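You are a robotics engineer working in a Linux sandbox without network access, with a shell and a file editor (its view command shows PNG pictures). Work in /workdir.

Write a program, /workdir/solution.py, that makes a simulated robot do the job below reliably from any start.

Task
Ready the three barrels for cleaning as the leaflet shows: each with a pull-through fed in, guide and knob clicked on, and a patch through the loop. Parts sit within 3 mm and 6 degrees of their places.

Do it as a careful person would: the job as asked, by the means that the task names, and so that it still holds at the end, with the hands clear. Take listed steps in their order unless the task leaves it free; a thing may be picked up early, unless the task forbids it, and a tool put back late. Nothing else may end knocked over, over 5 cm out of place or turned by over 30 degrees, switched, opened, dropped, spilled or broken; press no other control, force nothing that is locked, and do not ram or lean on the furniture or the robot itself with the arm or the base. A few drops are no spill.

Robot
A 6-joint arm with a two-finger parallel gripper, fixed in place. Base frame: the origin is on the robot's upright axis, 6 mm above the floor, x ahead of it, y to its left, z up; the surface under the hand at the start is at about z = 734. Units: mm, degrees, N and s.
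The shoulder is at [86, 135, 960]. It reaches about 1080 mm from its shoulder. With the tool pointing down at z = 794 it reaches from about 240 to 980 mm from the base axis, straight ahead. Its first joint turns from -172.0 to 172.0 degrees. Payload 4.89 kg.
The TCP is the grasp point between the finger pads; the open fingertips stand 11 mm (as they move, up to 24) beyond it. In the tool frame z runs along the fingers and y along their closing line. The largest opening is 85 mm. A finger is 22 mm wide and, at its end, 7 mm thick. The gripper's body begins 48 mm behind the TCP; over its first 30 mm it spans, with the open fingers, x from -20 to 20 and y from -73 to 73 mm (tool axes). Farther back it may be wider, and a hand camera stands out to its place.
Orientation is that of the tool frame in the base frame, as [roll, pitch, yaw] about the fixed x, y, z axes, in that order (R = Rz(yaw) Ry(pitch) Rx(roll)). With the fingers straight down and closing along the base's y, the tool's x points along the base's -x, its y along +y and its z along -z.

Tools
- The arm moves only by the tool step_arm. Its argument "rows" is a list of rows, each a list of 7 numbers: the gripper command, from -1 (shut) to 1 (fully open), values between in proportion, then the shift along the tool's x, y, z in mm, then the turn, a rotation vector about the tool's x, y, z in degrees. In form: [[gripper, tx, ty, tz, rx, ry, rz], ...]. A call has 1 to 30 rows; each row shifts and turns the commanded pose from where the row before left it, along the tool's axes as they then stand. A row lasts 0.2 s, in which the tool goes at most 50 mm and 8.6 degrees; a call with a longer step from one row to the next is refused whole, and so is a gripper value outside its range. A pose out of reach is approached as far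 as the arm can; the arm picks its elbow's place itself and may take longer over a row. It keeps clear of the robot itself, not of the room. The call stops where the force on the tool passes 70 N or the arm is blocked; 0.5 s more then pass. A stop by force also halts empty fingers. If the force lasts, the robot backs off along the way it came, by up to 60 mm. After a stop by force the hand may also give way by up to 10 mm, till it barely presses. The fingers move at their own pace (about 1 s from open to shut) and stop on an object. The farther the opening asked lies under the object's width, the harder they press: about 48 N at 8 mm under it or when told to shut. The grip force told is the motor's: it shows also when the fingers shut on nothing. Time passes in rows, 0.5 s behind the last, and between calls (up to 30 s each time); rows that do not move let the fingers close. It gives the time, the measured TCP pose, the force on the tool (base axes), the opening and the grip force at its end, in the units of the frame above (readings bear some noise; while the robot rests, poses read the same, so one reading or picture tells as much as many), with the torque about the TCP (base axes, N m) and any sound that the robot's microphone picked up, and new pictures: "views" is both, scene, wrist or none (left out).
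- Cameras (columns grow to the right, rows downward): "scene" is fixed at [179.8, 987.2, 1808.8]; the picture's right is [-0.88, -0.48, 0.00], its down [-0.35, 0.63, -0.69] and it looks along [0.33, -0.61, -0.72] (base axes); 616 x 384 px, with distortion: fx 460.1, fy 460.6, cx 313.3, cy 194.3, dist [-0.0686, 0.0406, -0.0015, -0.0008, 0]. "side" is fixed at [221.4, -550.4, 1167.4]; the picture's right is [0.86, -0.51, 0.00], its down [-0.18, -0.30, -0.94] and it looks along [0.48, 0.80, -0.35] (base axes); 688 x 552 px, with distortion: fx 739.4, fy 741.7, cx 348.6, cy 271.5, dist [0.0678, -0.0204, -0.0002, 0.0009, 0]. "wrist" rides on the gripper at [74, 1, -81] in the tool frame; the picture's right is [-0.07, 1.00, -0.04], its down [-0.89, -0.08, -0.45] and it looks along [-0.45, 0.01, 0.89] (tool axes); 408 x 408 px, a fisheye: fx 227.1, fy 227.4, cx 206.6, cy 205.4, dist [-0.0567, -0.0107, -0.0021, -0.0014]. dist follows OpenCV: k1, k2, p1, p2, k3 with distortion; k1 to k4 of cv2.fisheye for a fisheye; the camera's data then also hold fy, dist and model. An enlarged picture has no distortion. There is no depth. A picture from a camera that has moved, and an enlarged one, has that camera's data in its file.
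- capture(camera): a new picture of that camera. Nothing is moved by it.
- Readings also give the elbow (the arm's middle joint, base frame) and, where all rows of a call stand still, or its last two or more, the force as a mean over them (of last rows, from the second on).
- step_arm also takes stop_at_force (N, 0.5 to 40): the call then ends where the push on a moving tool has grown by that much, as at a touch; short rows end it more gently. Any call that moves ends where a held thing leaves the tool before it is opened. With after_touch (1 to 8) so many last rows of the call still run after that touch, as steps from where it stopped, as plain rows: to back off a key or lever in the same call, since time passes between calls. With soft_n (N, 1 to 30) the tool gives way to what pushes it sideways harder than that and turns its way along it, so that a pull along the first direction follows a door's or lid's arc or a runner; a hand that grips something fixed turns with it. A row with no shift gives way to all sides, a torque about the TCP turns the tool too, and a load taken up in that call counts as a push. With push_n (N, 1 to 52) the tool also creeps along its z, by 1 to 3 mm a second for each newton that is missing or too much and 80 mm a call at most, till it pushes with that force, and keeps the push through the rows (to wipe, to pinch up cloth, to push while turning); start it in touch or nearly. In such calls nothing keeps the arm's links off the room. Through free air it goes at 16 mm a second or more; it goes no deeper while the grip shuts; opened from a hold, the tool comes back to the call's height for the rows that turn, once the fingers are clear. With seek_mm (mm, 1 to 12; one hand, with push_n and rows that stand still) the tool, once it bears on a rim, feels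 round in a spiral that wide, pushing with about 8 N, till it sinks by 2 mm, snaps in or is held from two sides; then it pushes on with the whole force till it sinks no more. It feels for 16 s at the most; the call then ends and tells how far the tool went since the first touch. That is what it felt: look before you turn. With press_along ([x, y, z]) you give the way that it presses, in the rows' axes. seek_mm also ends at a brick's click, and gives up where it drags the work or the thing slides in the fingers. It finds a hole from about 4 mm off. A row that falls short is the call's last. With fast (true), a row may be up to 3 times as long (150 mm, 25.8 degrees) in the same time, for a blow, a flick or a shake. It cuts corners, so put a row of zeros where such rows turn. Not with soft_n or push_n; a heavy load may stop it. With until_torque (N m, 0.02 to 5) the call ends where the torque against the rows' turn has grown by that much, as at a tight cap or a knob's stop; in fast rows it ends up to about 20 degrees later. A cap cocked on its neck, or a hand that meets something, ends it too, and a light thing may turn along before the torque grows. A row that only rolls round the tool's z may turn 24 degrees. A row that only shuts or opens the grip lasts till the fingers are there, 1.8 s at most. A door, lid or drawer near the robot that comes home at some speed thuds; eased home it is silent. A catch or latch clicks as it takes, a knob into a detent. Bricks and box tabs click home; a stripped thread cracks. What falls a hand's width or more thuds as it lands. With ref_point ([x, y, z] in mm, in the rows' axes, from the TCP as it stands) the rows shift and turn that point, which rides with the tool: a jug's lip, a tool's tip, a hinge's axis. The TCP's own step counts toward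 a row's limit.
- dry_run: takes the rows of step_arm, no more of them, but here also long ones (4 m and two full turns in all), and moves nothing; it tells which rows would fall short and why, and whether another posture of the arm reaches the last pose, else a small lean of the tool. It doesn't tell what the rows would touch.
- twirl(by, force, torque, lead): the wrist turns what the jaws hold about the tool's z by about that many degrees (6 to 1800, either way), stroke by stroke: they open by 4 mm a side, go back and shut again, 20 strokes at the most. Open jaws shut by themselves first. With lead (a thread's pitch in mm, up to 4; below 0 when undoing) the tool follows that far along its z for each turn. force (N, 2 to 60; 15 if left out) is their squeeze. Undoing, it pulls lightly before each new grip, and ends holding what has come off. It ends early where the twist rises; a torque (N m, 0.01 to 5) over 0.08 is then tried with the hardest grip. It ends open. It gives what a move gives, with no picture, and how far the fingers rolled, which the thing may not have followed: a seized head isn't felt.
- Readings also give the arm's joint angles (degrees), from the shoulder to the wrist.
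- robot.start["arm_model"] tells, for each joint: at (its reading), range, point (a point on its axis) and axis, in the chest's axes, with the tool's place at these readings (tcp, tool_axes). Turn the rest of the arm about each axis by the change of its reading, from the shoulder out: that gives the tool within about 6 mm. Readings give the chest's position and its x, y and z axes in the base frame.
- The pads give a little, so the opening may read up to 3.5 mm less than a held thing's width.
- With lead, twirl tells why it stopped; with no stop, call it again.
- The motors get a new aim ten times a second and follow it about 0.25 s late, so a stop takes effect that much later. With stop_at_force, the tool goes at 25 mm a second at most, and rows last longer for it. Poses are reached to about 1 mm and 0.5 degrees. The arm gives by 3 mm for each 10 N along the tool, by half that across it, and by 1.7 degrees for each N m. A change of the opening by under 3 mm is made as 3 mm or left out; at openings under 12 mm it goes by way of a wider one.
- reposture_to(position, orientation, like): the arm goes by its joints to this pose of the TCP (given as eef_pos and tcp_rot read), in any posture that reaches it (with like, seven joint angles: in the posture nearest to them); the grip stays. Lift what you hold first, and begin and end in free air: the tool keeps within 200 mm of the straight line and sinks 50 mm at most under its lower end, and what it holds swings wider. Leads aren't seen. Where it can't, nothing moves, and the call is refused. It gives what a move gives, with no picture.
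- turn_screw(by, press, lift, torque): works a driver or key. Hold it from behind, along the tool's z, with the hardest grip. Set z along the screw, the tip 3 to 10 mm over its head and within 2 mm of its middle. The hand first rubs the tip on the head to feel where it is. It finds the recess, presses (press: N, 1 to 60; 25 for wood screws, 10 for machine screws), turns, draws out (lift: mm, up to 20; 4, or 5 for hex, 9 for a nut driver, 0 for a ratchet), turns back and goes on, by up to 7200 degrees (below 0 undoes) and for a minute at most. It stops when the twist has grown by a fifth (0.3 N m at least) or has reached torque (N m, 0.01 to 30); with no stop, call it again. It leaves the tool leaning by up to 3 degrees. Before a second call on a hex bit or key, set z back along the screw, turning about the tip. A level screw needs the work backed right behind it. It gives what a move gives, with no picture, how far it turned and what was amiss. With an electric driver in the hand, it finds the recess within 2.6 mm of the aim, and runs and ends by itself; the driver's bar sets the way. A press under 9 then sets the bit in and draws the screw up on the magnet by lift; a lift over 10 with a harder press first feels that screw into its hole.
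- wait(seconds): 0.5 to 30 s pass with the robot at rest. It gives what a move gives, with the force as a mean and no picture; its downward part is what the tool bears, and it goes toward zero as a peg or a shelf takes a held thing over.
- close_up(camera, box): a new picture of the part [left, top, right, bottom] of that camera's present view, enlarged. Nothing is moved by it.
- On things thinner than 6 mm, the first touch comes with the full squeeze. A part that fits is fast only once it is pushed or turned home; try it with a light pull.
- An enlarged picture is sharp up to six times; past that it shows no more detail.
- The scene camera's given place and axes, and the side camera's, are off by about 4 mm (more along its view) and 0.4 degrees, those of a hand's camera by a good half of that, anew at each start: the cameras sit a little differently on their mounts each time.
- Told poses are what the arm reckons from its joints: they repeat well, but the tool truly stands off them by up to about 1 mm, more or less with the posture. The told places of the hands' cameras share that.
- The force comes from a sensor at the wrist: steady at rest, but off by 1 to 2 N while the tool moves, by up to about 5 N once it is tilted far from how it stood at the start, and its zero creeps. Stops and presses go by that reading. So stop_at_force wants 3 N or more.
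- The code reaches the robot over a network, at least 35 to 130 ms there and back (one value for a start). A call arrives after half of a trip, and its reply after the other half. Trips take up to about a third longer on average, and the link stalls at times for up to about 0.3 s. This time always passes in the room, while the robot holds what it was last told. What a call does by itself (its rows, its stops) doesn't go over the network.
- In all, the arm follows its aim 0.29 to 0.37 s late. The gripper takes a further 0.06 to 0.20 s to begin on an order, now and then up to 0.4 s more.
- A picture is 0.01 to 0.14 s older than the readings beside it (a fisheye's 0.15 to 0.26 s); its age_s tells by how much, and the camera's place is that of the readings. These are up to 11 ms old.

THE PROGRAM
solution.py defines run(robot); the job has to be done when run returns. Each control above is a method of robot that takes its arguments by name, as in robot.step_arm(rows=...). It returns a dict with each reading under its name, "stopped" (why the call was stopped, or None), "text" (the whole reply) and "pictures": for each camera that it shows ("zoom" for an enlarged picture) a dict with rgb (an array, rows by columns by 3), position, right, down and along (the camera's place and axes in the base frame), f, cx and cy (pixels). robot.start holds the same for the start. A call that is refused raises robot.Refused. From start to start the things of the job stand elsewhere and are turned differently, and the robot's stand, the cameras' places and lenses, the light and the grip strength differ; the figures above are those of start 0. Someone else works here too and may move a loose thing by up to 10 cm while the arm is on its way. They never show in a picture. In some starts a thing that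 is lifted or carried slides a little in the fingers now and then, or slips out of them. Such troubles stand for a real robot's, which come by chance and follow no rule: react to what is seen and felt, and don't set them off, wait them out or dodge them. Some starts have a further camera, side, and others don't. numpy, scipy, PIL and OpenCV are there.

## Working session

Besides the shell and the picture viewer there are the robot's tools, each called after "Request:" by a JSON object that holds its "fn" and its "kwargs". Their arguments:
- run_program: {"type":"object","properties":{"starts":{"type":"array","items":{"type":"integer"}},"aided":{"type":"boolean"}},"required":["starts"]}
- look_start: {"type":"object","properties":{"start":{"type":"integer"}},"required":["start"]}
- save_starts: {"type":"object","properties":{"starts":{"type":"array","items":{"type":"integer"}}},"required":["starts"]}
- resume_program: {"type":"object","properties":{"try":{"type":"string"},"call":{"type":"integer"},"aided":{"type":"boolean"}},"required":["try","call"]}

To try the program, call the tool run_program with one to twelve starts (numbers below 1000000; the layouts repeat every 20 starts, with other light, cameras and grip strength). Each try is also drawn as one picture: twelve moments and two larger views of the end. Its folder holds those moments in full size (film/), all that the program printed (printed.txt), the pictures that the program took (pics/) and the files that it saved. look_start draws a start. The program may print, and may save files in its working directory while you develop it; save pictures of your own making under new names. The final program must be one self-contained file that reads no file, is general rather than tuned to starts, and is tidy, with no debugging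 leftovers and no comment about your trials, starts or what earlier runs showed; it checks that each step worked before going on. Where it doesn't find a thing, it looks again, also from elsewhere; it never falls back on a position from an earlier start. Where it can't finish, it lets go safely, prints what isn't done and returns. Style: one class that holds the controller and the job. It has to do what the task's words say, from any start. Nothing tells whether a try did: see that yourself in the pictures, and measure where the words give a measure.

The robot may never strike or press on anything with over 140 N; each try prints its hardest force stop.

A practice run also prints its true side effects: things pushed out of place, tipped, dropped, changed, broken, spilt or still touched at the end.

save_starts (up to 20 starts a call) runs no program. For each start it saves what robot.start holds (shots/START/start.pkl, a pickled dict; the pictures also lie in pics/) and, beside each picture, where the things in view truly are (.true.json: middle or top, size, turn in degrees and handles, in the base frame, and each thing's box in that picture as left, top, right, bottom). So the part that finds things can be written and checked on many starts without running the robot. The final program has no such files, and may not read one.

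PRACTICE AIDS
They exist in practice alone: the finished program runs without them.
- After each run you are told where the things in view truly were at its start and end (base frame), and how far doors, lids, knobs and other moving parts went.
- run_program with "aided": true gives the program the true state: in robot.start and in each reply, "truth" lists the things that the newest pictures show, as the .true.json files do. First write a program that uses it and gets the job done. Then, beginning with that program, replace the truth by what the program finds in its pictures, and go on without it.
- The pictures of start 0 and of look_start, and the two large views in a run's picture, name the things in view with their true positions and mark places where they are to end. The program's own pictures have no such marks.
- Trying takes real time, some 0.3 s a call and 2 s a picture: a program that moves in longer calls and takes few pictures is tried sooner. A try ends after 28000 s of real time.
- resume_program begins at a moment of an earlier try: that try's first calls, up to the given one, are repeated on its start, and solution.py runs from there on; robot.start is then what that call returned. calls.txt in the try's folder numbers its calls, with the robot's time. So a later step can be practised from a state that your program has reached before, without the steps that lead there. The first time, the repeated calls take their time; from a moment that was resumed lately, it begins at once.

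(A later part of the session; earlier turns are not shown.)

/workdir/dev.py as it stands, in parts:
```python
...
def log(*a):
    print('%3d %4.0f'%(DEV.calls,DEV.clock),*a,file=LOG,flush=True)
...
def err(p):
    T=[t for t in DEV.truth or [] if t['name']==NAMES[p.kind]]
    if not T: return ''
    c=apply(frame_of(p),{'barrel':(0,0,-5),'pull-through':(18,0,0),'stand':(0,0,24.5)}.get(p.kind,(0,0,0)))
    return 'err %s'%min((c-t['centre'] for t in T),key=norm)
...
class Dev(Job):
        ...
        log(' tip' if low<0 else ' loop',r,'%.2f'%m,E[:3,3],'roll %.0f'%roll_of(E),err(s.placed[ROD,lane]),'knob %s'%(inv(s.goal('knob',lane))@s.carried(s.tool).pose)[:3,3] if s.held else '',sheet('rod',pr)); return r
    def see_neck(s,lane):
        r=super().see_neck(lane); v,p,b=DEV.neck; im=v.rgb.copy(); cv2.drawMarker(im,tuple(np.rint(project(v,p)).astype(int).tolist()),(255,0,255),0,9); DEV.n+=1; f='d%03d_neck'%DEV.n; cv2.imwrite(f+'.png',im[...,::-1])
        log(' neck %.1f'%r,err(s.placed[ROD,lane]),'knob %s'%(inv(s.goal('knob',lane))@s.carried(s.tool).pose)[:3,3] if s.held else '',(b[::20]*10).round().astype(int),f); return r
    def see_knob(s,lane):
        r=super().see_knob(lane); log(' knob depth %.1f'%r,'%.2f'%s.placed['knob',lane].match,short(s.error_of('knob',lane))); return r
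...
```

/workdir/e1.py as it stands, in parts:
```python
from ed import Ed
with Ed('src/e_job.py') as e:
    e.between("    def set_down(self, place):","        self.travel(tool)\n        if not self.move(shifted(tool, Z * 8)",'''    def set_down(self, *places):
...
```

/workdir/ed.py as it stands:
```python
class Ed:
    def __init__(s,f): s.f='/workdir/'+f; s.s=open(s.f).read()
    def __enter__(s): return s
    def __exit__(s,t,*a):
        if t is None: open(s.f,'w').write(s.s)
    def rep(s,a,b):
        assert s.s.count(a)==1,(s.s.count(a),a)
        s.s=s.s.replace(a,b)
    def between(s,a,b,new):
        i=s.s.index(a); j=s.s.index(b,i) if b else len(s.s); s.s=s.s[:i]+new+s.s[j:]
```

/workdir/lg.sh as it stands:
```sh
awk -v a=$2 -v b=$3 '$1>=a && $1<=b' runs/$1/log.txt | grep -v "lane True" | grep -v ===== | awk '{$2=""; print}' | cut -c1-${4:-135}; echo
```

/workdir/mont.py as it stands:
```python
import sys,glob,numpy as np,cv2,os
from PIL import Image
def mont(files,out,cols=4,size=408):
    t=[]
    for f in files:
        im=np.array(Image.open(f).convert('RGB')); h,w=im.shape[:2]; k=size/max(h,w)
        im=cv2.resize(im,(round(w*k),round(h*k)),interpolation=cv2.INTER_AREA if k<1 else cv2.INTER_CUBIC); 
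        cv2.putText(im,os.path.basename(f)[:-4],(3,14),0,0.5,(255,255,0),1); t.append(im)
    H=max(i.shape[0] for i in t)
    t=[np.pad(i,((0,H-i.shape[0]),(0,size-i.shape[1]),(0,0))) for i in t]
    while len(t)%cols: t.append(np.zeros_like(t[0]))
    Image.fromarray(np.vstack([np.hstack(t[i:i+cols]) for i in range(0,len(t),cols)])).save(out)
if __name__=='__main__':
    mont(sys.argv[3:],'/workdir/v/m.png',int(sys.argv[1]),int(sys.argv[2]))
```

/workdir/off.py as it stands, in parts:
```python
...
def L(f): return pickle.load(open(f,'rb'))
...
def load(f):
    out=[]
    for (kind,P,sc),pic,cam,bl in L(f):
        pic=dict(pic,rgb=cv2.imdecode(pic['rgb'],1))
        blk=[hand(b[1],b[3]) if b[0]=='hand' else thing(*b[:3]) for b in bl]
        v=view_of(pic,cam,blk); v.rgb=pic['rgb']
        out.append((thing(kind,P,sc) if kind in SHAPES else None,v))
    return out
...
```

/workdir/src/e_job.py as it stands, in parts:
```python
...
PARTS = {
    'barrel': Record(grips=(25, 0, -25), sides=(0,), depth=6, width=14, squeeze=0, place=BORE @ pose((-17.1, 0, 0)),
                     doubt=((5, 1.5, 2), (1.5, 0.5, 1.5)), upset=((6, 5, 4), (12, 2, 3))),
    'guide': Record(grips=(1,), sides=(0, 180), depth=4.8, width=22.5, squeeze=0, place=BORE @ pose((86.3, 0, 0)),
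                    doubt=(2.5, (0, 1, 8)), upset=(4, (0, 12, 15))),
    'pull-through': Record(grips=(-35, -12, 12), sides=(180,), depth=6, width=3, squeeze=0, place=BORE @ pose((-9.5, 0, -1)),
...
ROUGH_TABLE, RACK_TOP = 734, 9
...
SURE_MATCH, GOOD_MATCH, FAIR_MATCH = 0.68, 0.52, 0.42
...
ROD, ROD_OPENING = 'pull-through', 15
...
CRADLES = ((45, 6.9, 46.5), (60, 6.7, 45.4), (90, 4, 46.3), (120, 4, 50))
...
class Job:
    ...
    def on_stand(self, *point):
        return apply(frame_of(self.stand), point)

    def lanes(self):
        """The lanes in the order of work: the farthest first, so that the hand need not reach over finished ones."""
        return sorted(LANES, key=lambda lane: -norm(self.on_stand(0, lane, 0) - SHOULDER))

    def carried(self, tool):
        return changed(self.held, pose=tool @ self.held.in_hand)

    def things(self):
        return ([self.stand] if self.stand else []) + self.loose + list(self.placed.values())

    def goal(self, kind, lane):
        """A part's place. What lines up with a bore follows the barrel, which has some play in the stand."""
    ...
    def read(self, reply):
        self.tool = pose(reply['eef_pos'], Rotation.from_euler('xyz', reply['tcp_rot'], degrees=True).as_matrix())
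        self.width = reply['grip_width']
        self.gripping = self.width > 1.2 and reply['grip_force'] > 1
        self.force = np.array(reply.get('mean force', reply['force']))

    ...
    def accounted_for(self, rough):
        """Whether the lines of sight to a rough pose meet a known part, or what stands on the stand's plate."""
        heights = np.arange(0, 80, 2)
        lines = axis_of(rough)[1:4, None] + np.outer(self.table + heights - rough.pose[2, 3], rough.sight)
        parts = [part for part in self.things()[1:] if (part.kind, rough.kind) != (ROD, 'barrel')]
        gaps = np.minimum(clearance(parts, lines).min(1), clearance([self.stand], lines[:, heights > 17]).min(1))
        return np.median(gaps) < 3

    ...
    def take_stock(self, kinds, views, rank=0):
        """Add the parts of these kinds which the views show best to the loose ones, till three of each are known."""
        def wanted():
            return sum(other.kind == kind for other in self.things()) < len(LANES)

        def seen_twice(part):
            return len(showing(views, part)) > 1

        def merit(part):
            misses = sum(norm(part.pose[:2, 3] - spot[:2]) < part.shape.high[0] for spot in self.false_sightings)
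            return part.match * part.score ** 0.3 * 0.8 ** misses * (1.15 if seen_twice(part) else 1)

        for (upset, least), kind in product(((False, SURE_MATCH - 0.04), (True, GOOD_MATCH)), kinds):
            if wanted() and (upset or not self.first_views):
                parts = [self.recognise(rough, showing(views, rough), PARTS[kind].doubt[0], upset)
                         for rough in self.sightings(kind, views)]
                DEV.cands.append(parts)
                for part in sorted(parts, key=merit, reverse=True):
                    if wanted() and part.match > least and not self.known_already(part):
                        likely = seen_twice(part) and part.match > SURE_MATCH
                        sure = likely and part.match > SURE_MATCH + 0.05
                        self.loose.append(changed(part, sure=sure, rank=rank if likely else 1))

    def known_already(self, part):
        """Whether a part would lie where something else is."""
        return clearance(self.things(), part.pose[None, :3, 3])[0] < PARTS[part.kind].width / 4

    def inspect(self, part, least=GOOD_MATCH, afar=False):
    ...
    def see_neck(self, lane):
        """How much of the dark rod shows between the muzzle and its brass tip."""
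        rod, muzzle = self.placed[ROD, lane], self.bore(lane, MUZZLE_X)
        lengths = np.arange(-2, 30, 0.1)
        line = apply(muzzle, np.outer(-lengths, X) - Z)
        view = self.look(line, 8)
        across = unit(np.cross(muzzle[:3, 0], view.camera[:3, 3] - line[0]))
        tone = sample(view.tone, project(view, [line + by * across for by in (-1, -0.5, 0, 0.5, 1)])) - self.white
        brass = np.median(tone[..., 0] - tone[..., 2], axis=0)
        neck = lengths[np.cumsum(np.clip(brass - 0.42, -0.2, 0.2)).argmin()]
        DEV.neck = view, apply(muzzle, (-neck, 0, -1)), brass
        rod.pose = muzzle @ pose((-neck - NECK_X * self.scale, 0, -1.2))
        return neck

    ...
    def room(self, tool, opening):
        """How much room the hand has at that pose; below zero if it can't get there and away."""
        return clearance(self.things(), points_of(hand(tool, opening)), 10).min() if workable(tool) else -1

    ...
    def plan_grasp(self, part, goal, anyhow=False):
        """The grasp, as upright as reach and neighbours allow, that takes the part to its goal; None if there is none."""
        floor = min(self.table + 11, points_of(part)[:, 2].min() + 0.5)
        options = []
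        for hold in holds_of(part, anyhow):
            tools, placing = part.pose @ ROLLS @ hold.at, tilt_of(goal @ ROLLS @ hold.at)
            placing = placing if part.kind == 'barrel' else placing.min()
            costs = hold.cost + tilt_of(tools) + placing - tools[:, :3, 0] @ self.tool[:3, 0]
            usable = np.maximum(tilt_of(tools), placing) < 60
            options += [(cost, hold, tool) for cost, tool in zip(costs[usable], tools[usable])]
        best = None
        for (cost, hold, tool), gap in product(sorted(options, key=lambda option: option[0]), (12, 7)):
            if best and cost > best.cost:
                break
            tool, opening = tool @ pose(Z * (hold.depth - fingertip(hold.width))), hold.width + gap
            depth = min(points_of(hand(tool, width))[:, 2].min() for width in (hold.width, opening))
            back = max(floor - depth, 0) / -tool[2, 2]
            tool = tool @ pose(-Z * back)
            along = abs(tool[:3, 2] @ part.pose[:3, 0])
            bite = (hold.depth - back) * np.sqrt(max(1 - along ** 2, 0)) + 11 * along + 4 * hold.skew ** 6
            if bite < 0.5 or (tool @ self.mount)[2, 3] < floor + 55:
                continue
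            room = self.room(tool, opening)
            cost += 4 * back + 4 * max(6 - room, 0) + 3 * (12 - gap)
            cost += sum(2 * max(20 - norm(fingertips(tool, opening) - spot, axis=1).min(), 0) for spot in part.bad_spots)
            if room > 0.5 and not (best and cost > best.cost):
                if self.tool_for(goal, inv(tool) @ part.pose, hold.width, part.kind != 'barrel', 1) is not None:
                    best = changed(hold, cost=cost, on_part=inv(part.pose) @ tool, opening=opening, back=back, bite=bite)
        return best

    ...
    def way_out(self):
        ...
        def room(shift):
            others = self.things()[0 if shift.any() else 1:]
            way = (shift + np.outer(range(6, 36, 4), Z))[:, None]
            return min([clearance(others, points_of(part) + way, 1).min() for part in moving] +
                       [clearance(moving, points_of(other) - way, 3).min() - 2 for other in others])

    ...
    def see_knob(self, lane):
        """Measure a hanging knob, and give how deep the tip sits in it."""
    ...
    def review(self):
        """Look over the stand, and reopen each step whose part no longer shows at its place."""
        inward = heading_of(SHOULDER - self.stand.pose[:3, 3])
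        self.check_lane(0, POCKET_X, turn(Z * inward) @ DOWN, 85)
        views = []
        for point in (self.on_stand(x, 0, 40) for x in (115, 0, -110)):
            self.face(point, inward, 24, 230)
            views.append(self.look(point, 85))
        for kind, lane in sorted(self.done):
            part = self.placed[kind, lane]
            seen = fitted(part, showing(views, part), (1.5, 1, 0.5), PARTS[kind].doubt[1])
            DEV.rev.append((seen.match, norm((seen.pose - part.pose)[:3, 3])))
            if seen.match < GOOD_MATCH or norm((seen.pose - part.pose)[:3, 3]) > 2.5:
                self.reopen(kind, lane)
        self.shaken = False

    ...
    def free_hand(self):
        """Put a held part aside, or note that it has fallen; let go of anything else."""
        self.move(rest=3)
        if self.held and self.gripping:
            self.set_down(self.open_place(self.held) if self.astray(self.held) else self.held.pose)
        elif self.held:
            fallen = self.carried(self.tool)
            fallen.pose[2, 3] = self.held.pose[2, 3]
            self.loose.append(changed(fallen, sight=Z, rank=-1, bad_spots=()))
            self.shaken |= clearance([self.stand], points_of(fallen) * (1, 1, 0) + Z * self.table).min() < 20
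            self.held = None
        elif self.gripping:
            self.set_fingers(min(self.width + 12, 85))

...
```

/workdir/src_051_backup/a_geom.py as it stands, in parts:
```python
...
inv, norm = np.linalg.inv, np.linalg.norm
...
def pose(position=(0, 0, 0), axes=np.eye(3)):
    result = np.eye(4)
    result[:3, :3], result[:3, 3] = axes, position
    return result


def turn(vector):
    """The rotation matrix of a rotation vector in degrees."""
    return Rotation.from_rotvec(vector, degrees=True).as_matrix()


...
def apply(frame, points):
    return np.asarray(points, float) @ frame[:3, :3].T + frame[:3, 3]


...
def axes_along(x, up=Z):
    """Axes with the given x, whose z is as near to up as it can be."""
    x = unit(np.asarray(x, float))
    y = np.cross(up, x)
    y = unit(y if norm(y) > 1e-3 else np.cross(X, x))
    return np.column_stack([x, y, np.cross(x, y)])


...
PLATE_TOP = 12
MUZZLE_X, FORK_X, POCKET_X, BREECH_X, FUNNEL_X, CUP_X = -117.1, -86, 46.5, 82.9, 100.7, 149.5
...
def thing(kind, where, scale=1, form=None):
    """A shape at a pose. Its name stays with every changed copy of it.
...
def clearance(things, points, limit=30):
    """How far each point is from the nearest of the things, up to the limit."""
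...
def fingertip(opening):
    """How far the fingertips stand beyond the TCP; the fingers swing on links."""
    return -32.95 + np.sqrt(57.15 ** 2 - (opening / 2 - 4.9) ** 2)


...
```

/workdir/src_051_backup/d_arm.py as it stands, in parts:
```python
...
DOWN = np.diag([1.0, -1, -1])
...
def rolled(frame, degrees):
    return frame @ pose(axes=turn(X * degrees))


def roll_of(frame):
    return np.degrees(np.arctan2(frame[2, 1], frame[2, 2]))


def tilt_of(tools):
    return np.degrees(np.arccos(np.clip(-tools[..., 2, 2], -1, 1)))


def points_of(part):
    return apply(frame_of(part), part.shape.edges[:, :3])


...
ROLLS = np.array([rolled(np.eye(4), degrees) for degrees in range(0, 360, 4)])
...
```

```bash
cd /workdir && grep -h glance runs/05[3-7]*/log.txt | cut -c1-150 | awk '{print $3,$4,$5,$6,$7,$8,$9, $(NF-4),$(NF-3),$(NF-2),$(NF-1)}' | head -40; bash lg.sh 057_start87 85 260 160 | grep -v "wide\|held" | head -60
```

```text
glance knob [578.8 652.7 748.8] 0.88/2 by -1.6] [-0. -0.2 -1.1]
glance knob [474.2 539. 760.8] 0.79/2 by [ 0. -1. -0.5]
glance knob [471.9 594.7 760.9] 0.78/2 by [ 0. -0.1 1.4]
glance knob [469.6 650.1 759.7] 0.78/2 by [-0. 0.5 -0. ]
glance knob [522.2 645.5 750.6] 0.82/2 by [ 0. -0.1 1.1]
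glance knob [615.5 539.5 759.5] 0.73/2 by -0.4] [0. 0.1 0.4]
glance knob [608.8 640.1 758.9] 0.72/2 by [ 0. -0.3 1.2]
glance knob [520.6 413.1 750.5] 0.75/2 by 0.3] [0. 0.2 0.9]
glance knob [493.7 537.8 750.7] 0.74/2 by [ 0. 0.7 -1.4]
glance knob [ 824.5 -228.7 761.2] 0.81/2 [ 0. -0.3 1.1]
glance knob [ 881.7 -229.4 760.5] 0.79/2 -1.9] [-0. 0. 1.4]
glance patch [ 564.2 -236.8 773.8] 0.88/1 [ 0. -0.5 1.7]
glance patch [ 586.3 -215.4 773.5] 0.86/1 0.3] [-0. -1. 0.7]
glance barrel [660. 248.2 739.3] -0.53/164 by err [-179.8 -3.8 -38.5]
glance guide [ 827.9 -305.7 750.9] -0.49/50 [ 138.9 -634.7 7.9]
glance pull-through [788.3 709.5 733.7] -0.53/140 by err [429.7 532.1 739.6]
glance pull-through [601.1 695.7 741. ] -0.56/140 err [292.5 484.2 747.1]
glance pull-through [575.9 405. 730.7] -0.52/140 by err [234.4 247.5 736.6]
glance pull-through [752.5 702.6 741.1] -0.56/140 by err [393.9 525.3 746.8]
glance pull-through [567.3 515.5 731. ] -0.60/140 err [225.9 358.1 736.8]
glance pull-through [560.1 694.9 729. ] -0.55/140 err [251.6 483.4 735.1]
glance pull-through [838.1 695.3 760.4] -0.63/140 by err [479.6 517.9 766.4]
glance pull-through [575.3 403.8 732.3] -0.65/140 by err [236.7 209.3 738.4]
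glance pull-through [798.3 714.6 727.3] -0.60/140 by err [439.7 537.1 733.4]
glance pull-through [571.3 696.6 731.1] -0.51/140 by err [299.9 487.8 736.9]
glance pull-through [861.1 711.2 741.5] -0.53/140 by [502.5 533.7 748. ]
glance pull-through [716.6 708.1 726.8] -0.56/140 by err [395.2 533.6 732.6]
glance pull-through [654.1 703.5 727. ] -0.64/140 err [345.5 492. 733.1]
glance knob [611.7 518.9 761.8] 0.86/2 by [ 0.7 -0.1 -1.2]
glance barrel [863.8 506.5 768.6] 0.75/2 by err [0.8 1.7 0.1]
glance pull-through [644.5 270.6 767.5] 0.72/2 by [ 1.2 0.7 -0.5]
glance pull-through [673.9 273.6 767.4] 0.77/2 by [ 0.5 0.8 -0.6]
glance pull-through [702.3 276.6 768. ] 0.77/2 [ 0. 0.7 -0.1]
glance knob [669.5 451.2 763.5] 0.73/2 by [ 0.5 1.2 -0.5]
glance knob [612.6 537.2 760.9] 0.79/2 by [ 0.6 0.2 -1.1]
glance patch [879.4 99.1 746.8] 0.63/74 by [ 0.4 0.1 -1.2]
glance pull-through [744.3 589.2 738.5] -0.56/140 by err [-46.4 509.3 -39.6]
glance pull-through [936.7 225.5 761.2] -0.54/140 by [ 81.2 128.1 -17.2]
glance pull-through [986. 566.8 746.1] -0.50/140 by err [147.4 484.9 -32.2]
glance pull-through [937.7 244.5 759.7] -0.55/140 by [ 82. 147.1 -18.2]
87  MISHAP INJECTED barrel
96  inspect barrel [741.8 505.5 770.2] 0.86/2 by [-0.4 -2.1 -0.1] [ 0.3 -0. -0.2] err [ 0.8 -0.5 -0.6] d011_ins
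96  grasp [-24.1 0. 18.2] tilt 0 j6 -52 room 10.0 open 26 back 0.0 roll 0 -> 0 0.0s
110  MISHAP INJECTED barrel
120  REVIEW 1 -> 1 82/0.4
126  inspect barrel [782. 301.5 763. ] 0.79/82 by [-7.1 -0.9 -7.1] [ 89.7 -10.3 -8.2] err [ 0.5 -0.2 0. ] d014_ins
126  no grasp for roll 90 -> 0 0.0s
126  lay_open
126  no grasp for roll 90 -> 1 0.0s
126  no grasp for roll 90 -> 45 0.7s
126  no grasp for roll 90 -> -45 0.0s
126  no grasp for roll 90 -> 60 0.8s
126  no grasp for roll 90 -> -60 0.0s
126  no grasp for roll 90 -> 90 0.9s
126  no grasp for roll 90 -> -90 0.0s
126  no grasp for roll 90 -> 120 0.8s
126  no grasp for roll 90 -> -120 0.0s
126  MISHAP the barrel cannot be turned up
133  inspect barrel [793.6 495.2 770.3] 0.90/2 by [ 0. -0.5 1.1] [-0.3 -0.2 -0.1] err [ 0.6 0.1 -0.5] d015_ins
133  grasp [-24.1 0. 18.2] tilt 0 j6 -55 room 10.0 open 26 back 0.0 roll 0 -> 0 0.0s
166  inspect barrel [794.2 216.1 786.9] 0.82/2 by [ 0.2 -0.2 0.1] [-0.3 0.1 0. ] err [ 0.2 -0.9 0.1] d021_ins
166  AT barrel 0 [ 0.2 -0.2 0.1] [-0.3 0.1 0. ]
174  REVIEW 2 -> 2 82/0.3 82/0.5
180  inspect barrel [781.9 301.5 763.1] 0.78/2 by [0. 0.1 0. ] [-0.1 0. -0.1] err [ 0.4 -0.3 0.1] d023_ins
180  no grasp for roll 90 -> 0 0.0s
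180  lay_open
180  no grasp for roll 90 -> 1 0.0s
180  no grasp for roll 90 -> 45 0.7s
180  no grasp for roll 90 -> -45 0.0s
180  no grasp for roll 90 -> 60 0.8s
180  no grasp for roll 90 -> -60 0.0s
180  no grasp for roll 90 -> 90 0.8s
180  no grasp for roll 90 -> -90 0.0s
180  no grasp for roll 90 -> 120 0.7s
180  no grasp for roll 90 -> -120 0.0s
180  MISHAP the barrel cannot be turned up
187  inspect barrel [782. 301.5 763. ] 0.79/2 by [-0.1 -0.1 -0. ] [ 0. 0.1 -0.1] err [ 0.5 -0.2 0. ] d024_ins
187  no grasp for roll 90 -> 0 0.0s
187  lay_open
187  no grasp for roll 90 -> 1 0.0s
187  no grasp for roll 90 -> 45 0.7s
187  no grasp for roll 90 -> -45 0.0s
187  no grasp for roll 90 -> 60 0.8s
187  no grasp for roll 90 -> -60 0.0s
187  no grasp for roll 90 -> 90 0.9s
187  no grasp for roll 90 -> -90 0.0s
187  no grasp for roll 90 -> 120 0.7s
187  no grasp for roll 90 -> -120 0.0s
187  MISHAP the barrel cannot be turned up
194  inspect barrel [781.9 301.5 763.5] 0.78/2 by [0.1 0.5 0. ] [-0. -0.1 0.2] err [ 0.4 -0.3 0.5] d025_ins
194  no grasp for roll 90 -> 0 0.0s
194  lay_open
194  no grasp for roll 90 -> 1 0.0s
194  no grasp for roll 90 -> 45 0.7s
194  no grasp for roll 90 -> -45 0.0s
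194  no grasp for roll 90 -> 60 0.9s
194  no grasp for roll 90 -> -60 0.0s
194  no grasp for roll 90 -> 90 0.9s
194  no grasp for roll 90 -> -90 0.0s
194  no grasp for roll 90 -> 120 0.8s
```

```bash
cd /workdir && python mont.py 1 1300 runs/057_start87/d014_ins.png runs/057_start87/d023_ins.png; cat off.py; cat t9.py | head -40
```

```text
import pickle, json, time, glob, sys, os
from PIL import Image
for f in sorted(glob.glob('/workdir/src/[a-e]_*.py')): exec(compile(open(f).read(),f,'exec'))
np.set_printoptions(precision=2, suppress=True, linewidth=200)
def L(f): return pickle.load(open(f,'rb'))
def V(f,corr=np.eye(4),w=None):
    z=L(f); tool=pose(z['p'],z['R'])
    v=view_of(z,camera_of(z)@corr,[] if w is None else [hand(tool,w)]); v.rgb=z['rgb']; v.tool=tool; return v
def draw(pairs,k=2,label=None):
    ims={}
    for part,v in pairs:
        key=id(v.tone)
        if key not in ims: ims[key]=cv2.resize(v.rgb if hasattr(v,'rgb') else np.clip(np.exp(v.tone)-50,0,255).astype(np.uint8),None,fx=k,fy=k,interpolation=cv2.INTER_CUBIC)
        if part is None: continue
        p,t=visible_edges(part,v)
        for u in project(v,apply(frame_of(part),p)): cv2.circle(ims[key],tuple(int(x) for x in np.rint(((u+.5)*k-.5)*16)),16,(255,0,255),-1,cv2.LINE_AA,4)
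    out=list(ims.values())
    if label: cv2.putText(out[0],label,(3,16),0,0.55,(255,0,0),2)
    return out
def show(ims,cols=2,size=None):
    size=size or ims[0].shape[1]
    ims=[cv2.resize(i,(size,round(i.shape[0]*size/i.shape[1])),interpolation=cv2.INTER_AREA) for i in ims]
    h=max(i.shape[0] for i in ims); ims=[np.pad(i,((0,h-i.shape[0]),(0,0),(0,0))) for i in ims]
    while len(ims)%cols: ims.append(ims[0]*0)
    Image.fromarray(np.vstack([np.hstack(ims[i:i+cols]) for i in range(0,len(ims),cols)])).save('/workdir/v/m.png')
STARTS=[0,2,3,5,6,8,10,11,14,15,16,19]
def load(f):
    out=[]
    for (kind,P,sc),pic,cam,bl in L(f):
        pic=dict(pic,rgb=cv2.imdecode(pic['rgb'],1))
        blk=[hand(b[1],b[3]) if b[0]=='hand' else thing(*b[:3]) for b in bl]
        v=view_of(pic,cam,blk); v.rgb=pic['rgb']
        out.append((thing(kind,P,sc) if kind in SHAPES else None,v))
    return out
def sequences(kind,pattern='runs/035*'):
    for d in sorted(glob.glob(pattern)):
        seq=[];k=None
        for l in open(d+'/log.txt'):
            if '=====' in l: k=l.split()[3]
            if ' grasp ' in l or '=====' in l:
                if seq: yield seq
                seq=[]
            if l.rstrip().endswith('_held') and k==kind: seq.append(d+'/'+l.split()[-1]+'.pkl')
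        if seq: yield seq
exec(open('t4.py').read().split("if __name__")[0])
ims=[]
for d,call,kind,xy in (('048_start88',None,'guide',(891,64)),('048_start89',None,'guide',(844,-74))):
    calls=[int(l.split()[0]) for l in open('runs/'+d+'/log.txt') if 'stock '+kind in l][1:]
    s,v0=resurvey('runs/'+d,30); 
    import t3; s0,v0=t3.survey_of('runs/'+d)
    for call in calls[::-1][:4]:
        s,vs=resurvey('runs/'+d,call)
        if abs(vs[0].camera[1,3]-v0[0].camera[1,3])<12: break
    s.first_views=v0; s.laid_out=[thing(*p) for p in L('runs/'+d+'/state29.pkl')['loose']]; s.loose=[p for p in s.loose if p.kind!=kind]
    for v in vs: v.blockers=s.things()
    t=time.time(); DEV.cands=[]; s.take_stock([kind],vs)
    print(d,call,len(vs),(vs[0].camera-v0[0].camera)[:3,3],'%.0fs'%(time.time()-t),xy,[(p.pose[:3,3].round(),p.match.round(2),p.sure) for p in s.loose if p.kind==kind])
    print([(*p.pose[:2,3].round().astype(int).tolist(),round(float(p.score),2),round(float(p.match),2)) for p in DEV.cands[-1][10:]])
    x, y = np.meshgrid(np.arange(WORK_LOW[0], WORK_HIGH[0], CELL), np.arange(WORK_LOW[1], WORK_HIGH[1], CELL)); P=np.dstack([x,y,0*x+s.table+20])
    ims.append(cv2.cvtColor(np.nan_to_num(novelty(plan_view(vs,P)[0]-plan_view(v0,P)[0])*840).astype(np.uint8).T,cv2.COLOR_GRAY2RGB))
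show(ims,2,700)
```

View /workdir/v/m.png

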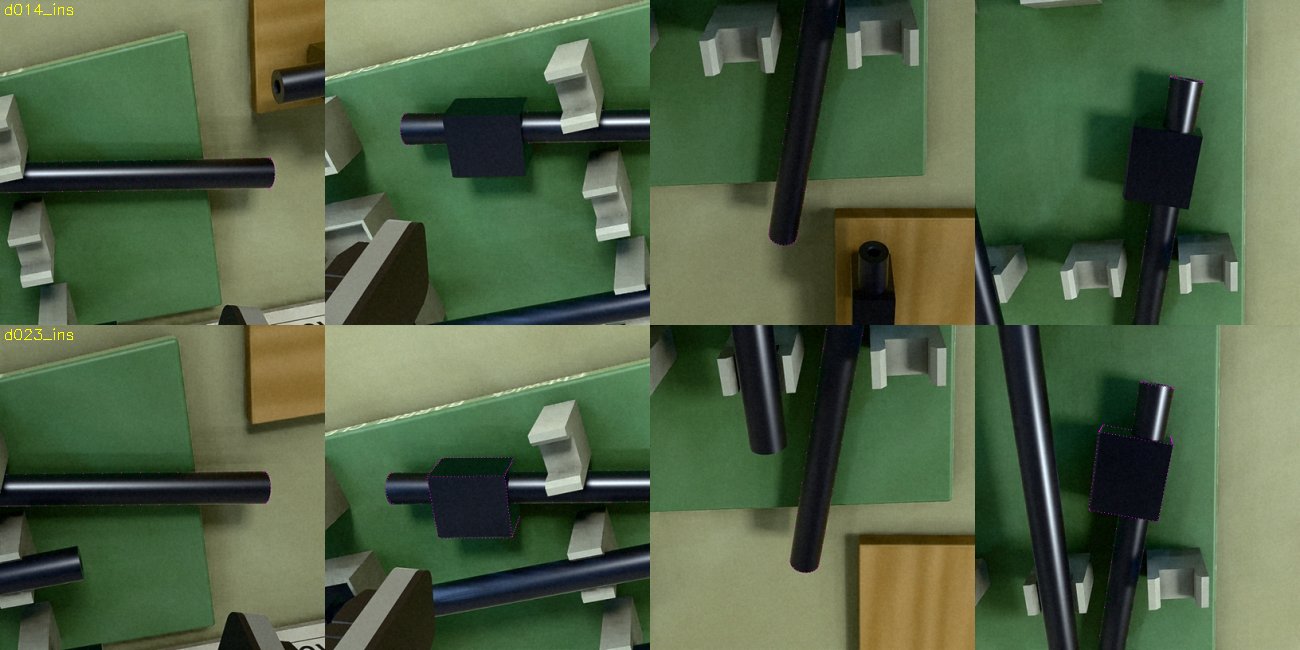

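```bash
cd /workdir && head -30 t4.py; cat > t11.py <<'E'
exec(open('off.py').read())
def job(path):
    S=L(path); s=Job.__new__(Job); s.mount,s.white,s.opening=S['mount'],S['white'],S['opening']
    s.stand=thing(*S['stand']); s.loose=[thing(*p) for p in S['loose']]; s.placed={k:thing(*p) for k,p in S['placed'].items()}
    s.laid_out=[thing(*p) for p in S['laid_out']]; s.tool=pose((700,200,900),DOWN); s.held=None; return s
for st in sorted(glob.glob('runs/057_start87/state1[27]*.pkl')):
  s=job(st); barrel=load('runs/057_start87/d014_ins.pkl')[0][0]
  s.loose=[p for p in s.loose if norm(p.pose[:3,3]-barrel.pose[:3,3])>60]
  for grips in ((25,0,-25),(25,0,-25,-48),(25,0,-25,-40)):
    PARTS['barrel'].grips=grips
    lane=s.lanes()[-1]
    for (lean, offset, height), side in product(CRADLES, (1, -1)):
            block, fork = s.on_stand(POCKET_X, lane - side * offset, height), s.on_stand(FORK_X, lane, 44.2)
            rest = rolled(pose(block, axes_along(block - fork)), side * lean)
            rest = rest @ pose(X * (PARTS['barrel'].place[0, 3] - POCKET_X) * s.scale)
            g=s.plan_grasp(barrel,rest)
            if g: print(st,grips,lean,side,g.at[0,3],g.cost,g.back,tilt_of(barrel.pose@g.on_part))
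E
python t11.py
```

```text
exec(open('off.py').read())
import re
DEV=Record(cands=[])
def resurvey(d,call):
    """the survey that ended at this call, with the job's state before it"""
    l=[l for l in open(d+'/log.txt') if 'calib' in l][-1]; A=[np.array(a.split(),float) for a in re.findall(r'\[(.*?)\]',l) if "'" not in a]
    corr=pose(A[2],turn(A[3])); vs=[]
    calls=[l for l in open(d+'/calls.txt') if 'close_up' in l]
    k=sum(int(re.search(r'\d+',l)[0])<=call for l in calls)
    for f in sorted(glob.glob(d+'/pics/*zoom.json'),key=lambda f:int(re.search(r'(\d+)_zoom',f)[1]))[k-10:k]:
        j=json.load(open(f))
        if j['position'][2]<1080 : continue
        j['rgb']=np.array(Image.open(f[:-4]+'png').convert('RGB')); v=view_of(j,camera_of(j)@corr,[]); v.rgb=j['rgb']; vs.append(v)
    S=L(max((f for f in glob.glob(d+'/state*') if int(f.split('state')[1][:-4])<call),key=lambda f:int(f.split('state')[1][:-4])))
    s=Job.__new__(Job); s.stand=thing(*S['stand']); s.loose=[thing(*p) for p in S['loose']]; s.placed={k:thing(*p) for k,p in S['placed'].items()}; s.white=S['white']; s.false_sightings=[]; s.first_views=None
    return s,vs
CASES=[('047_start80',153,'barrel',(771,204)),('047_start82',281,'barrel',(734,294)),('047_start86',322,'pull-through',(804,80))]
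if __name__=='__main__':
  ims=[]
  for d,call,kind,xy in CASES:
    s,vs=resurvey('runs/'+d,call); s.loose=[p for p in s.loose if p.kind!=kind]
    for v in vs: v.blockers=s.things()
    t=time.time(); DEV.cands=[]; s.take_stock([kind],vs)
    print(d,len(vs),'%.0fs'%(time.time()-t),xy,[p.pose[:3,3].round() for p in s.loose if p.kind==kind])
    R=search(kind,vs,s.white,WORK_LOW,WORK_HIGH,s.table,s.scale,10,s.accounted_for)
    for r,p in zip(R,DEV.cands[-1]): print('   ',r.pose[:2,3].round(),'%4.0f %.2f ->'%(heading_of(r.pose[:3,0]),r.score),p.pose[:3,3].round(),'%.2f'%p.match)
    p=min(DEV.cands[-1],key=lambda p:norm(p.pose[:2,3]-xy)); g=thing(kind,pose((*xy,s.table+20)))
    ims+=draw([(p,v) for v in sorted(vs,key=lambda v:norm(project(v,g.pose[:3,3])-v.centre))[:2]])
  show(ims[:4],4,400)
runs/057_start87/state120.pkl (25, 0, -25) 45 1 -24.134330308013528 91.12991938681955 0.0 2.77933913590635
runs/057_start87/state120.pkl (25, 0, -25, -48) 45 1 -24.134330308013528 91.12991938681955 0.0 2.77933913590635
runs/057_start87/state120.pkl (25, 0, -25, -40) 45 1 -24.134330308013528 91.12991938681955 0.0 2.77933913590635
runs/057_start87/state127.pkl (25, 0, -25) 45 1 -24.134330308013528 91.12991938681955 0.0 2.77933913590635
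runs/057_start87/state127.pkl (25, 0, -25, -48) 45 1 -24.134330308013528 91.12991938681955 0.0 2.77933913590635
runs/057_start87/state127.pkl (25, 0, -25, -40) 45 1 -24.134330308013528 91.12991938681955 0.0 2.77933913590635
```

```bash
cd /workdir && sed -i 's/d014_ins/d023_ins/' t11.py && python t11.py
```

```text
(no output)
```

```bash
cd /workdir && cat >> t11.py <<'E'
b1=load('runs/057_start87/d014_ins.pkl')[0][0]
print(b1.pose,barrel.pose,inv(s.stand.pose)@barrel.pose,roll_of(barrel.pose),sep='\n')
for grip in (25,0,-25,-40,-48,-60):
    out=[]
    for pitch in (0,10,-10,20,-20):
        at=pose(X*grip*barrel.scale,turn(Y*pitch)@DOWN)
        T=barrel.pose@ROLLS@at; t=T[tilt_of(T).argmin()]@pose(Z*(6-fingertip(14)))
        out.append('%.1f/%.1f'%(s.room(t,26),s.room(t,21)))
    print(grip,out)
E
python t11.py
```

```text
[[ -0.36   0.93   0.05 781.94]
 [ -0.93  -0.36   0.01 301.18]
 [  0.03  -0.04   1.   763.18]
 [  0.     0.     0.     1.  ]]
[[ -0.36   0.01  -0.93 781.94]
 [ -0.93   0.03   0.36 301.47]
 [  0.03   1.    -0.   763.11]
 [  0.     0.     0.     1.  ]]
[[  0.97  -0.03  -0.22 -98.93]
 [ -0.22   0.01  -0.97 -24.17]
 [  0.03   1.    -0.    19.26]
 [  0.     0.     0.     1.  ]]
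90.01632845039816
25 ['-6.3/-6.9', '-6.3/-6.8', '-6.5/-6.8', '-6.9/-6.9', '-6.6/-6.9']
0 ['-6.1/-5.3', '-6.9/-6.9', '-5.9/-5.0', '-6.4/-6.9', '-5.6/-4.7']
-25 ['-5.0/-3.7', '-5.7/-3.3', '-1.7/-1.5', '-4.5/-5.5', '-2.9/-3.1']
-40 ['0.1/-0.2', '-1.1/-1.4', '-1.7/-1.9', '-4.7/-5.4', '-3.3/-3.5']
-48 ['-0.2/-0.4', '-1.4/-1.6', '-2.0/-2.2', '-3.0/-3.2', '-1.0/-1.0']
-60 ['-0.5/-0.7', '-1.7/-1.9', '-2.3/-2.5', '-3.4/-3.6', '-1.0/-1.0']
```

```bash
cd /workdir && cat > e.py <<'E'
from ed import Ed
with Ed('src/e_job.py') as e:
    e.rep("grips=(25, 0, -25),","grips=(25, 0, -25, -42),")
    e.rep("""        floor = min(self.table + 11, points_of(part)[:, 2].min() + 0.5)
""","""        floor = min(self.table + RACK_TOP + 2, points_of(part)[:, 2].min() + 0.5)
        if self.over_stand(part.pose[None, :3, 3], 0):
            floor = self.on_stand(0, 0, PLATE_TOP)[2] + 0.7
""")
    e.rep("""            self.shaken |= clearance([self.stand], points_of(fallen) * (1, 1, 0) + Z * self.table).min() < 20
""","""            self.shaken |= self.over_stand(points_of(fallen), 20)
""")
    e.rep("""    def lanes(self):
""","""    def over_stand(self, points, margin):
        return clearance([self.stand], points * (1, 1, 0) + Z * (self.table + 1)).min() < margin

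    def lanes(self):
""")
    e.rep("sure = likely and part.match > SURE_MATCH + 0.05","sure = likely and part.match > SURE_MATCH + 0.05 and not self.first_views")
E
python e.py && python t11.py | head -12;  bash lg.sh 057_start91 470 1000 150 | grep -v "wide\|held\|loop\|AT " | head -70
```

```text
runs/057_start87/state120.pkl (25, 0, -25) 45 1 -24.134330308013528 94.47785600937506 1.5991213877217714 6.259388352914685
runs/057_start87/state120.pkl (25, 0, -25) 60 1 -24.134330308013528 74.32297228679984 0.5393224642870116 2.656895549324331
runs/057_start87/state120.pkl (25, 0, -25) 90 1 -24.134330308013528 48.44661583968049 0.531878950923996 2.632205555709966
runs/057_start87/state120.pkl (25, 0, -25) 120 1 -24.134330308013528 74.35321667671096 0.531878950923996 2.632205555709966
runs/057_start87/state120.pkl (25, 0, -25, -48) 45 1 -24.134330308013528 94.47785600937506 1.5991213877217714 6.259388352914685
runs/057_start87/state120.pkl (25, 0, -25, -48) 60 1 -24.134330308013528 74.32297228679984 0.5393224642870116 2.656895549324331
runs/057_start87/state120.pkl (25, 0, -25, -48) 90 1 -24.134330308013528 48.44661583968049 0.531878950923996 2.632205555709966
runs/057_start87/state120.pkl (25, 0, -25, -48) 120 1 -24.134330308013528 74.35321667671096 0.531878950923996 2.632205555709966
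runs/057_start87/state120.pkl (25, 0, -25, -40) 45 1 -24.134330308013528 94.47785600937506 1.5991213877217714 6.259388352914685
runs/057_start87/state120.pkl (25, 0, -25, -40) 60 1 -24.134330308013528 74.32297228679984 0.5393224642870116 2.656895549324331
runs/057_start87/state120.pkl (25, 0, -25, -40) 90 1 -24.134330308013528 48.44661583968049 0.531878950923996 2.632205555709966
runs/057_start87/state120.pkl (25, 0, -25, -40) 120 1 -24.134330308013528 74.35321667671096 0.531878950923996 2.632205555709966
477  MISHAP the pull-through has slid in the fingers
482  STOP stopped in row 4: the force on the tool changed by as much a of 9 [-0.6, 0.9, 2.2]
494  inspect pull-through [612.4 126.5 757.5] 0.78/2 by [-0.4 2.5 -6.4] [-4. 0.1 0.2] err [ 0. 0.1 -1.4] d070_ins
494  grasp [-31.9 -0. 18.1] tilt 2 j6 97 room 3.8 open 15 back 0.0 roll -22 -> -0 0.0s
564  inspect pull-through [639.7 124. 757.4] 0.79/2 by [ 0.4 -0.2 0.2] [-1.1 -0.1 0. ] err [-0.8 -0.3 -1.6] d086_ins
564  grasp [-31.9 0. 18.1] tilt 1 j6 97 room 5.2 open 15 back 0.0 roll 27 -> 0 0.0s
587  STOP stopped in row 6: the force on the tool changed by as much a of 17 [-0.5, 1.6, -1.1]
588  MISHAP the pull-through does not go into the bore
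593  STOP stopped in row 6: the force on the tool changed by as much a of 8 [-0.3, 0.5, 1.0]
605  inspect pull-through [639.6 123.9 757.5] 0.80/2 by [-0.7 -1.9 -2.2] [-4.2 0.3 0. ] err [ 0.1 -0.5 -1.4] d091_ins
605  grasp [-31.9 0. 18.1] tilt 1 j6 97 room 5.3 open 15 back 0.0 roll 23 -> 0 0.0s
661  inspect pull-through [667.7 122. 757.2] 0.77/2 by [ 0. -0.9 -0.6] [-6.1 -0.1 0.2] err [-0.7 -0.3 -1.8] d106_ins
661  grasp [-31.9 0. 18.1] tilt 2 j6 97 room 10.0 open 15 back 0.0 roll -22 -> 0 0.0s
675  heard: thud [0.2, 0.1, 0.1]
676  MISHAP INJECTED pull-through
686  REVIEW 8 -> 8 74/0.3 82/0.5 85/0.5 80/0.4 78/0.6 79/0.5 79/0.6 81/0.4
694  inspect pull-through [773.5 -71.7 745.6] 0.76/70 by [-1.8 12.1 -7.3] [ 5.6 2. -5.7] err [-0.4 0.9 -3.2] d109_ins
714  stock pull-through [740.9 586.6 753.1] 0.73
730  glance pull-through [744.3 589.2 738.5] -0.56/140 by [ 3.3 14.1 -4.3] [62.6 -0.4 -0.2] err [-46.4 509.3 -39.6] d110_ins
750  stock pull-through [930.4 226.1 757.9] 0.70
766  glance pull-through [936.7 225.5 761.2] -0.54/140 by [0.3 1.2 7. ] [-10.6 0.2 0.2] err [ 81.2 128.1 -17.2] d111_ins
786  stock pull-through [936.5 256.9 743.1] 0.75
803  inspect pull-through [938. 212.9 738.2] -0.57/140 by [-43.9 -5.4 -0.7] [ 1.2 61.6 168.4] err [ 82.3 115.5 -39.6] d112_ins
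823  stock pull-through [962.4 570.7 748.6] 0.60
823  MISHAP no pull-through is to be seen
840  glance pull-through [986. 566.8 746.1] -0.50/140 by [-23.7 1.7 -3.7] [ -0.5 27.1 170.3] err [147.4 484.9 -32.2] d113_ins
860  stock pull-through [621.7 595.9 742.9] 0.74
876  inspect pull-through [624.5 597.5 734.6] -0.49/140 by [2.5 8.1 2.7] [98.3 0.6 0.8] err [-166.1 517.5 -43.4] d114_ins
896  stock pull-through [939.3 245. 736.4] 0.73
912  glance pull-through [937.7 244.5 759.7] -0.55/140 by [ 1.8 -20.2 11.7] [-6.6 0.7 3.1] err [ 82. 147.1 -18.2] d115_ins
932  stock pull-through [935.5 256. 745.5] 0.76
949  inspect pull-through [939.9 263.1 738.5] -0.55/140 by [ 7. -8.2 -1.4] [-37. 0.6 -1.5] err [ 85.6 198.4 -39.5] d116_ins
969  stock pull-through [674.4 58.2 742.5] 0.55
969  MISHAP no pull-through is to be seen
978  glance pull-through [667.3 13.1 750.6] -0.44/70 by [-45.6 8. -2.7] [ -0.1 50.5 170.5] err [-107.3 85.8 2.3] d117_ins
998  stock pull-through [630.3 594.8 746.7] 0.72
```

```bash
cd /workdir && cat > e.py <<'E'
from ed import Ed
with Ed('src/e_job.py') as e:
    e.rep("""        return clearance(self.things(), part.pose[None, :3, 3])[0] < PARTS[part.kind].width / 4
""","""        middle = part.pose[None, :3, 3]
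        gap = min(clearance(self.parts(), middle)[0], clearance([self.stand], middle + 3 * Z)[0])
        return gap < PARTS[part.kind].width / 4
""")
    e.rep("""    def things(self):
        return ([self.stand] if self.stand else []) + self.loose + list(self.placed.values())
""","""    def parts(self):
        return self.loose + list(self.placed.values())

    def things(self):
        return ([self.stand] if self.stand else []) + self.parts()
""")
    e.rep("for part in self.things()[1:] if (part.kind","for part in self.parts() if (part.kind")
    e.rep("others = self.things()[0 if shift.any() else 1:]","others = self.things() if shift.any() else self.parts()")
    e.rep("                DEV.cands.append(parts)\n","")
    e.rep("        DEV.neck = view, apply(muzzle, (-neck, 0, -1)), brass\n","")
    e.rep("            DEV.rev.append((seen.match, norm((seen.pose - part.pose)[:3, 3])))\n","")
with Ed('dev.py') as e:
    e.between("    def see_neck(s,lane):","    def see_knob(s,lane):","""    def see_neck(s,lane):
        r=super().see_neck(lane); log(' neck %.1f'%r,err(s.placed[ROD,lane]),'knob %s'%(inv(s.goal('knob',lane))@s.carried(s.tool).pose)[:3,3] if s.held else ''); return r
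""")
E
cat ed.py; python e.py; grep -n "def see_neck" -A4 dev.py | cut -c1-100; grep -n DEV src/*; grep -l Traceback runs/0[45]*/log.txt; awk 'length>120 {print FILENAME":"FNR": "length}' src/*; cat runs/053_start113/printed.txt | head; ls runs/053_start113 | grep -v "^d[0-9]\|state"
```

```text
class Ed:
    def __init__(s,f): s.f='/workdir/'+f; s.s=open(s.f).read()
    def __enter__(s): return s
    def __exit__(s,t,*a):
        if t is None: open(s.f,'w').write(s.s)
    def rep(s,a,b):
        assert s.s.count(a)==1,(s.s.count(a),a)
        s.s=s.s.replace(a,b)
    def between(s,a,b,new):
        i=s.s.index(a); j=s.s.index(b,i) if b else len(s.s); s.s=s.s[:i]+new+s.s[j:]
68:    def see_neck(s,lane):
69-        r=super().see_neck(lane); log(' neck %.1f'%r,err(s.placed[ROD,lane]),'knob %s'%(inv(s.goa
70-    def see_knob(s,lane):
71-        r=super().see_knob(lane); log(' knob depth %.1f'%r,'%.2f'%s.placed['knob',lane].match,sho
72-    def review(s):
runs/044_start40/log.txt
runs/049_start100/log.txt
runs/049_start101/log.txt
runs/049_start102/log.txt
runs/049_start103/log.txt
runs/049_start104/log.txt
runs/049_start105/log.txt
runs/049_start106/log.txt
runs/049_start107/log.txt
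runs/049_start109/log.txt
runs/049_start110/log.txt
runs/049_start111/log.txt
runs/049_start112/log.txt
runs/054_start121/log.txt
src/a_geom.py:148: 121
src/e_job.py:10: 121
src/e_job.py:14: 125
src/e_job.py:284: 122
src/e_job.py:304: 122
src/e_job.py:458: 122
src/e_job.py:508: 122
src/e_job.py:533: 121
src/e_job.py:536: 121
src/e_job.py:627: 122
src/e_job.py:800: 131
src/e_job.py:863: 124
src/e_job.py:988: 125
calls 742 pics 281 real 1261 cpu 73
calls.txt
film
film.png
leaflet.png
log.txt
moves.txt
pics
printed.txt
solution.py
```

```bash
cd /workdir && grep -A12 Traceback runs/054_start121/log.txt runs/044_start40/log.txt -h | cut -c1-160 | tail -30; awk 'length>120 {print FILENAME":"FNR": "$0}' src/*
```

```text
                  ~~~~^^^^^^^^^^^^^^^^^^^^^^^^^^^^
FileNotFoundError: [Errno 2] No such file or directory: '/workdir/runs/053_start121/state512.pkl'

--
 53  884 Traceback (most recent call last):
  File "solution.py", line 1575, in main
    if s.error_of(ROD,lane)[0,3]<-3: s.move(goal@pose((-35,0,0))@grip,step=3); s.free_hand(); s.centre_loop(lane,0)
                                                                                              ~~~~~~~~~~~~~^^^^^^^^
  File "solution.py", line 1277, in centre_loop
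    self.descend(goal @ pose(X * error[0, 3]) @ upright)
    ~~~~~~~~~~~~^^^^^^^^^^^^^^^^^^^^^^^^^^^^^^^^^^^^^^^^
  File "solution.py", line 751, in descend
    raise Mishap('the fingers met something on their way')
<run_path>.Mishap: the fingers met something on their way

During handling of the above exception, another exception occurred:

Traceback (most recent call last):
  File "solution.py", line 1562, in run
    try: main(robot)
         ~~~~^^^^^^^
  File "solution.py", line 1577, in main
    log('PROBE FAIL',y,z,m); s.free_hand(); s.feed_rod(lane)
                                            ~~~~~~~~~~^^^^^^
  File "solution.py", line 1235, in feed_rod
    return self.centre_loop(lane, 0)
           ~~~~~~~~~~~~~~~~^^^^^^^^^
  File "solution.py", line 1277, in centre_loop
    self.descend(goal @ pose(X * error[0, 3]) @ upright)
    ~~~~~~~~~~~~^^^^^^^^^^^^^^^^^^^^^^^^^^^^^^^^^^^^^^^^
src/a_geom.py:148: CUPS = [turned([(PLATE_TOP, 9.1), (32.7, 9.1)], [(30.6, 5.4), (32.7, 7.4)], pose((CUP_X, y, 0), UPRIGHT)) for y in LANES]
src/e_job.py:10:     'barrel': Record(grips=(25, 0, -25, -42), sides=(0,), depth=6, width=14, squeeze=0, place=BORE @ pose((-17.1, 0, 0)),
src/e_job.py:14:     'pull-through': Record(grips=(-35, -12, 12), sides=(180,), depth=6, width=3, squeeze=0, place=BORE @ pose((-9.5, 0, -1)),
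src/e_job.py:284:         rims = [self.on_stand(POCKET_X + x, lane + y, 36) for lane in LANES for x in range(-18, 19, 3) for y in (-13, 13)]
src/e_job.py:304:                 fallen = best_whole_fit(lookalikes(fallen), views, (4, 1.5, 1.5), spec.upset[1] * np.array([1, 0.4, 0.4]))
src/e_job.py:458:         """Where and how well the held part is seen in the tool's frame, and whether that looks other than the given pose.
src/e_job.py:508:         """The grasp, as upright as reach and neighbours allow, that takes the part to its goal; None if there is none."""
src/e_job.py:533:             cost += sum(2 * max(20 - norm(fingertips(tool, opening) - spot, axis=1).min(), 0) for spot in part.bad_spots)
src/e_job.py:536:                     best = changed(hold, cost=cost, on_part=inv(part.pose) @ tool, opening=opening, back=back, bite=bite)
src/e_job.py:627:         """The nearest free pose of those at which parts of a kind were laid out, or so far along their axes from them."""
src/e_job.py:800:             here, there = (rolled(goal @ pose(X * (x + covered)), lean) @ upright for x, lean in zip((error[0, 3], offset), leans))
src/e_job.py:863:                 edge = pose((NECK_X * self.scale + gap, 0, 1.5), axes) @ pose((0, -side * opening / 2, -fingertip(opening)))
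src/e_job.py:988:         """The first open step in the leaflet's order. A lane that keeps failing lets the others go first, then drops out."""
```

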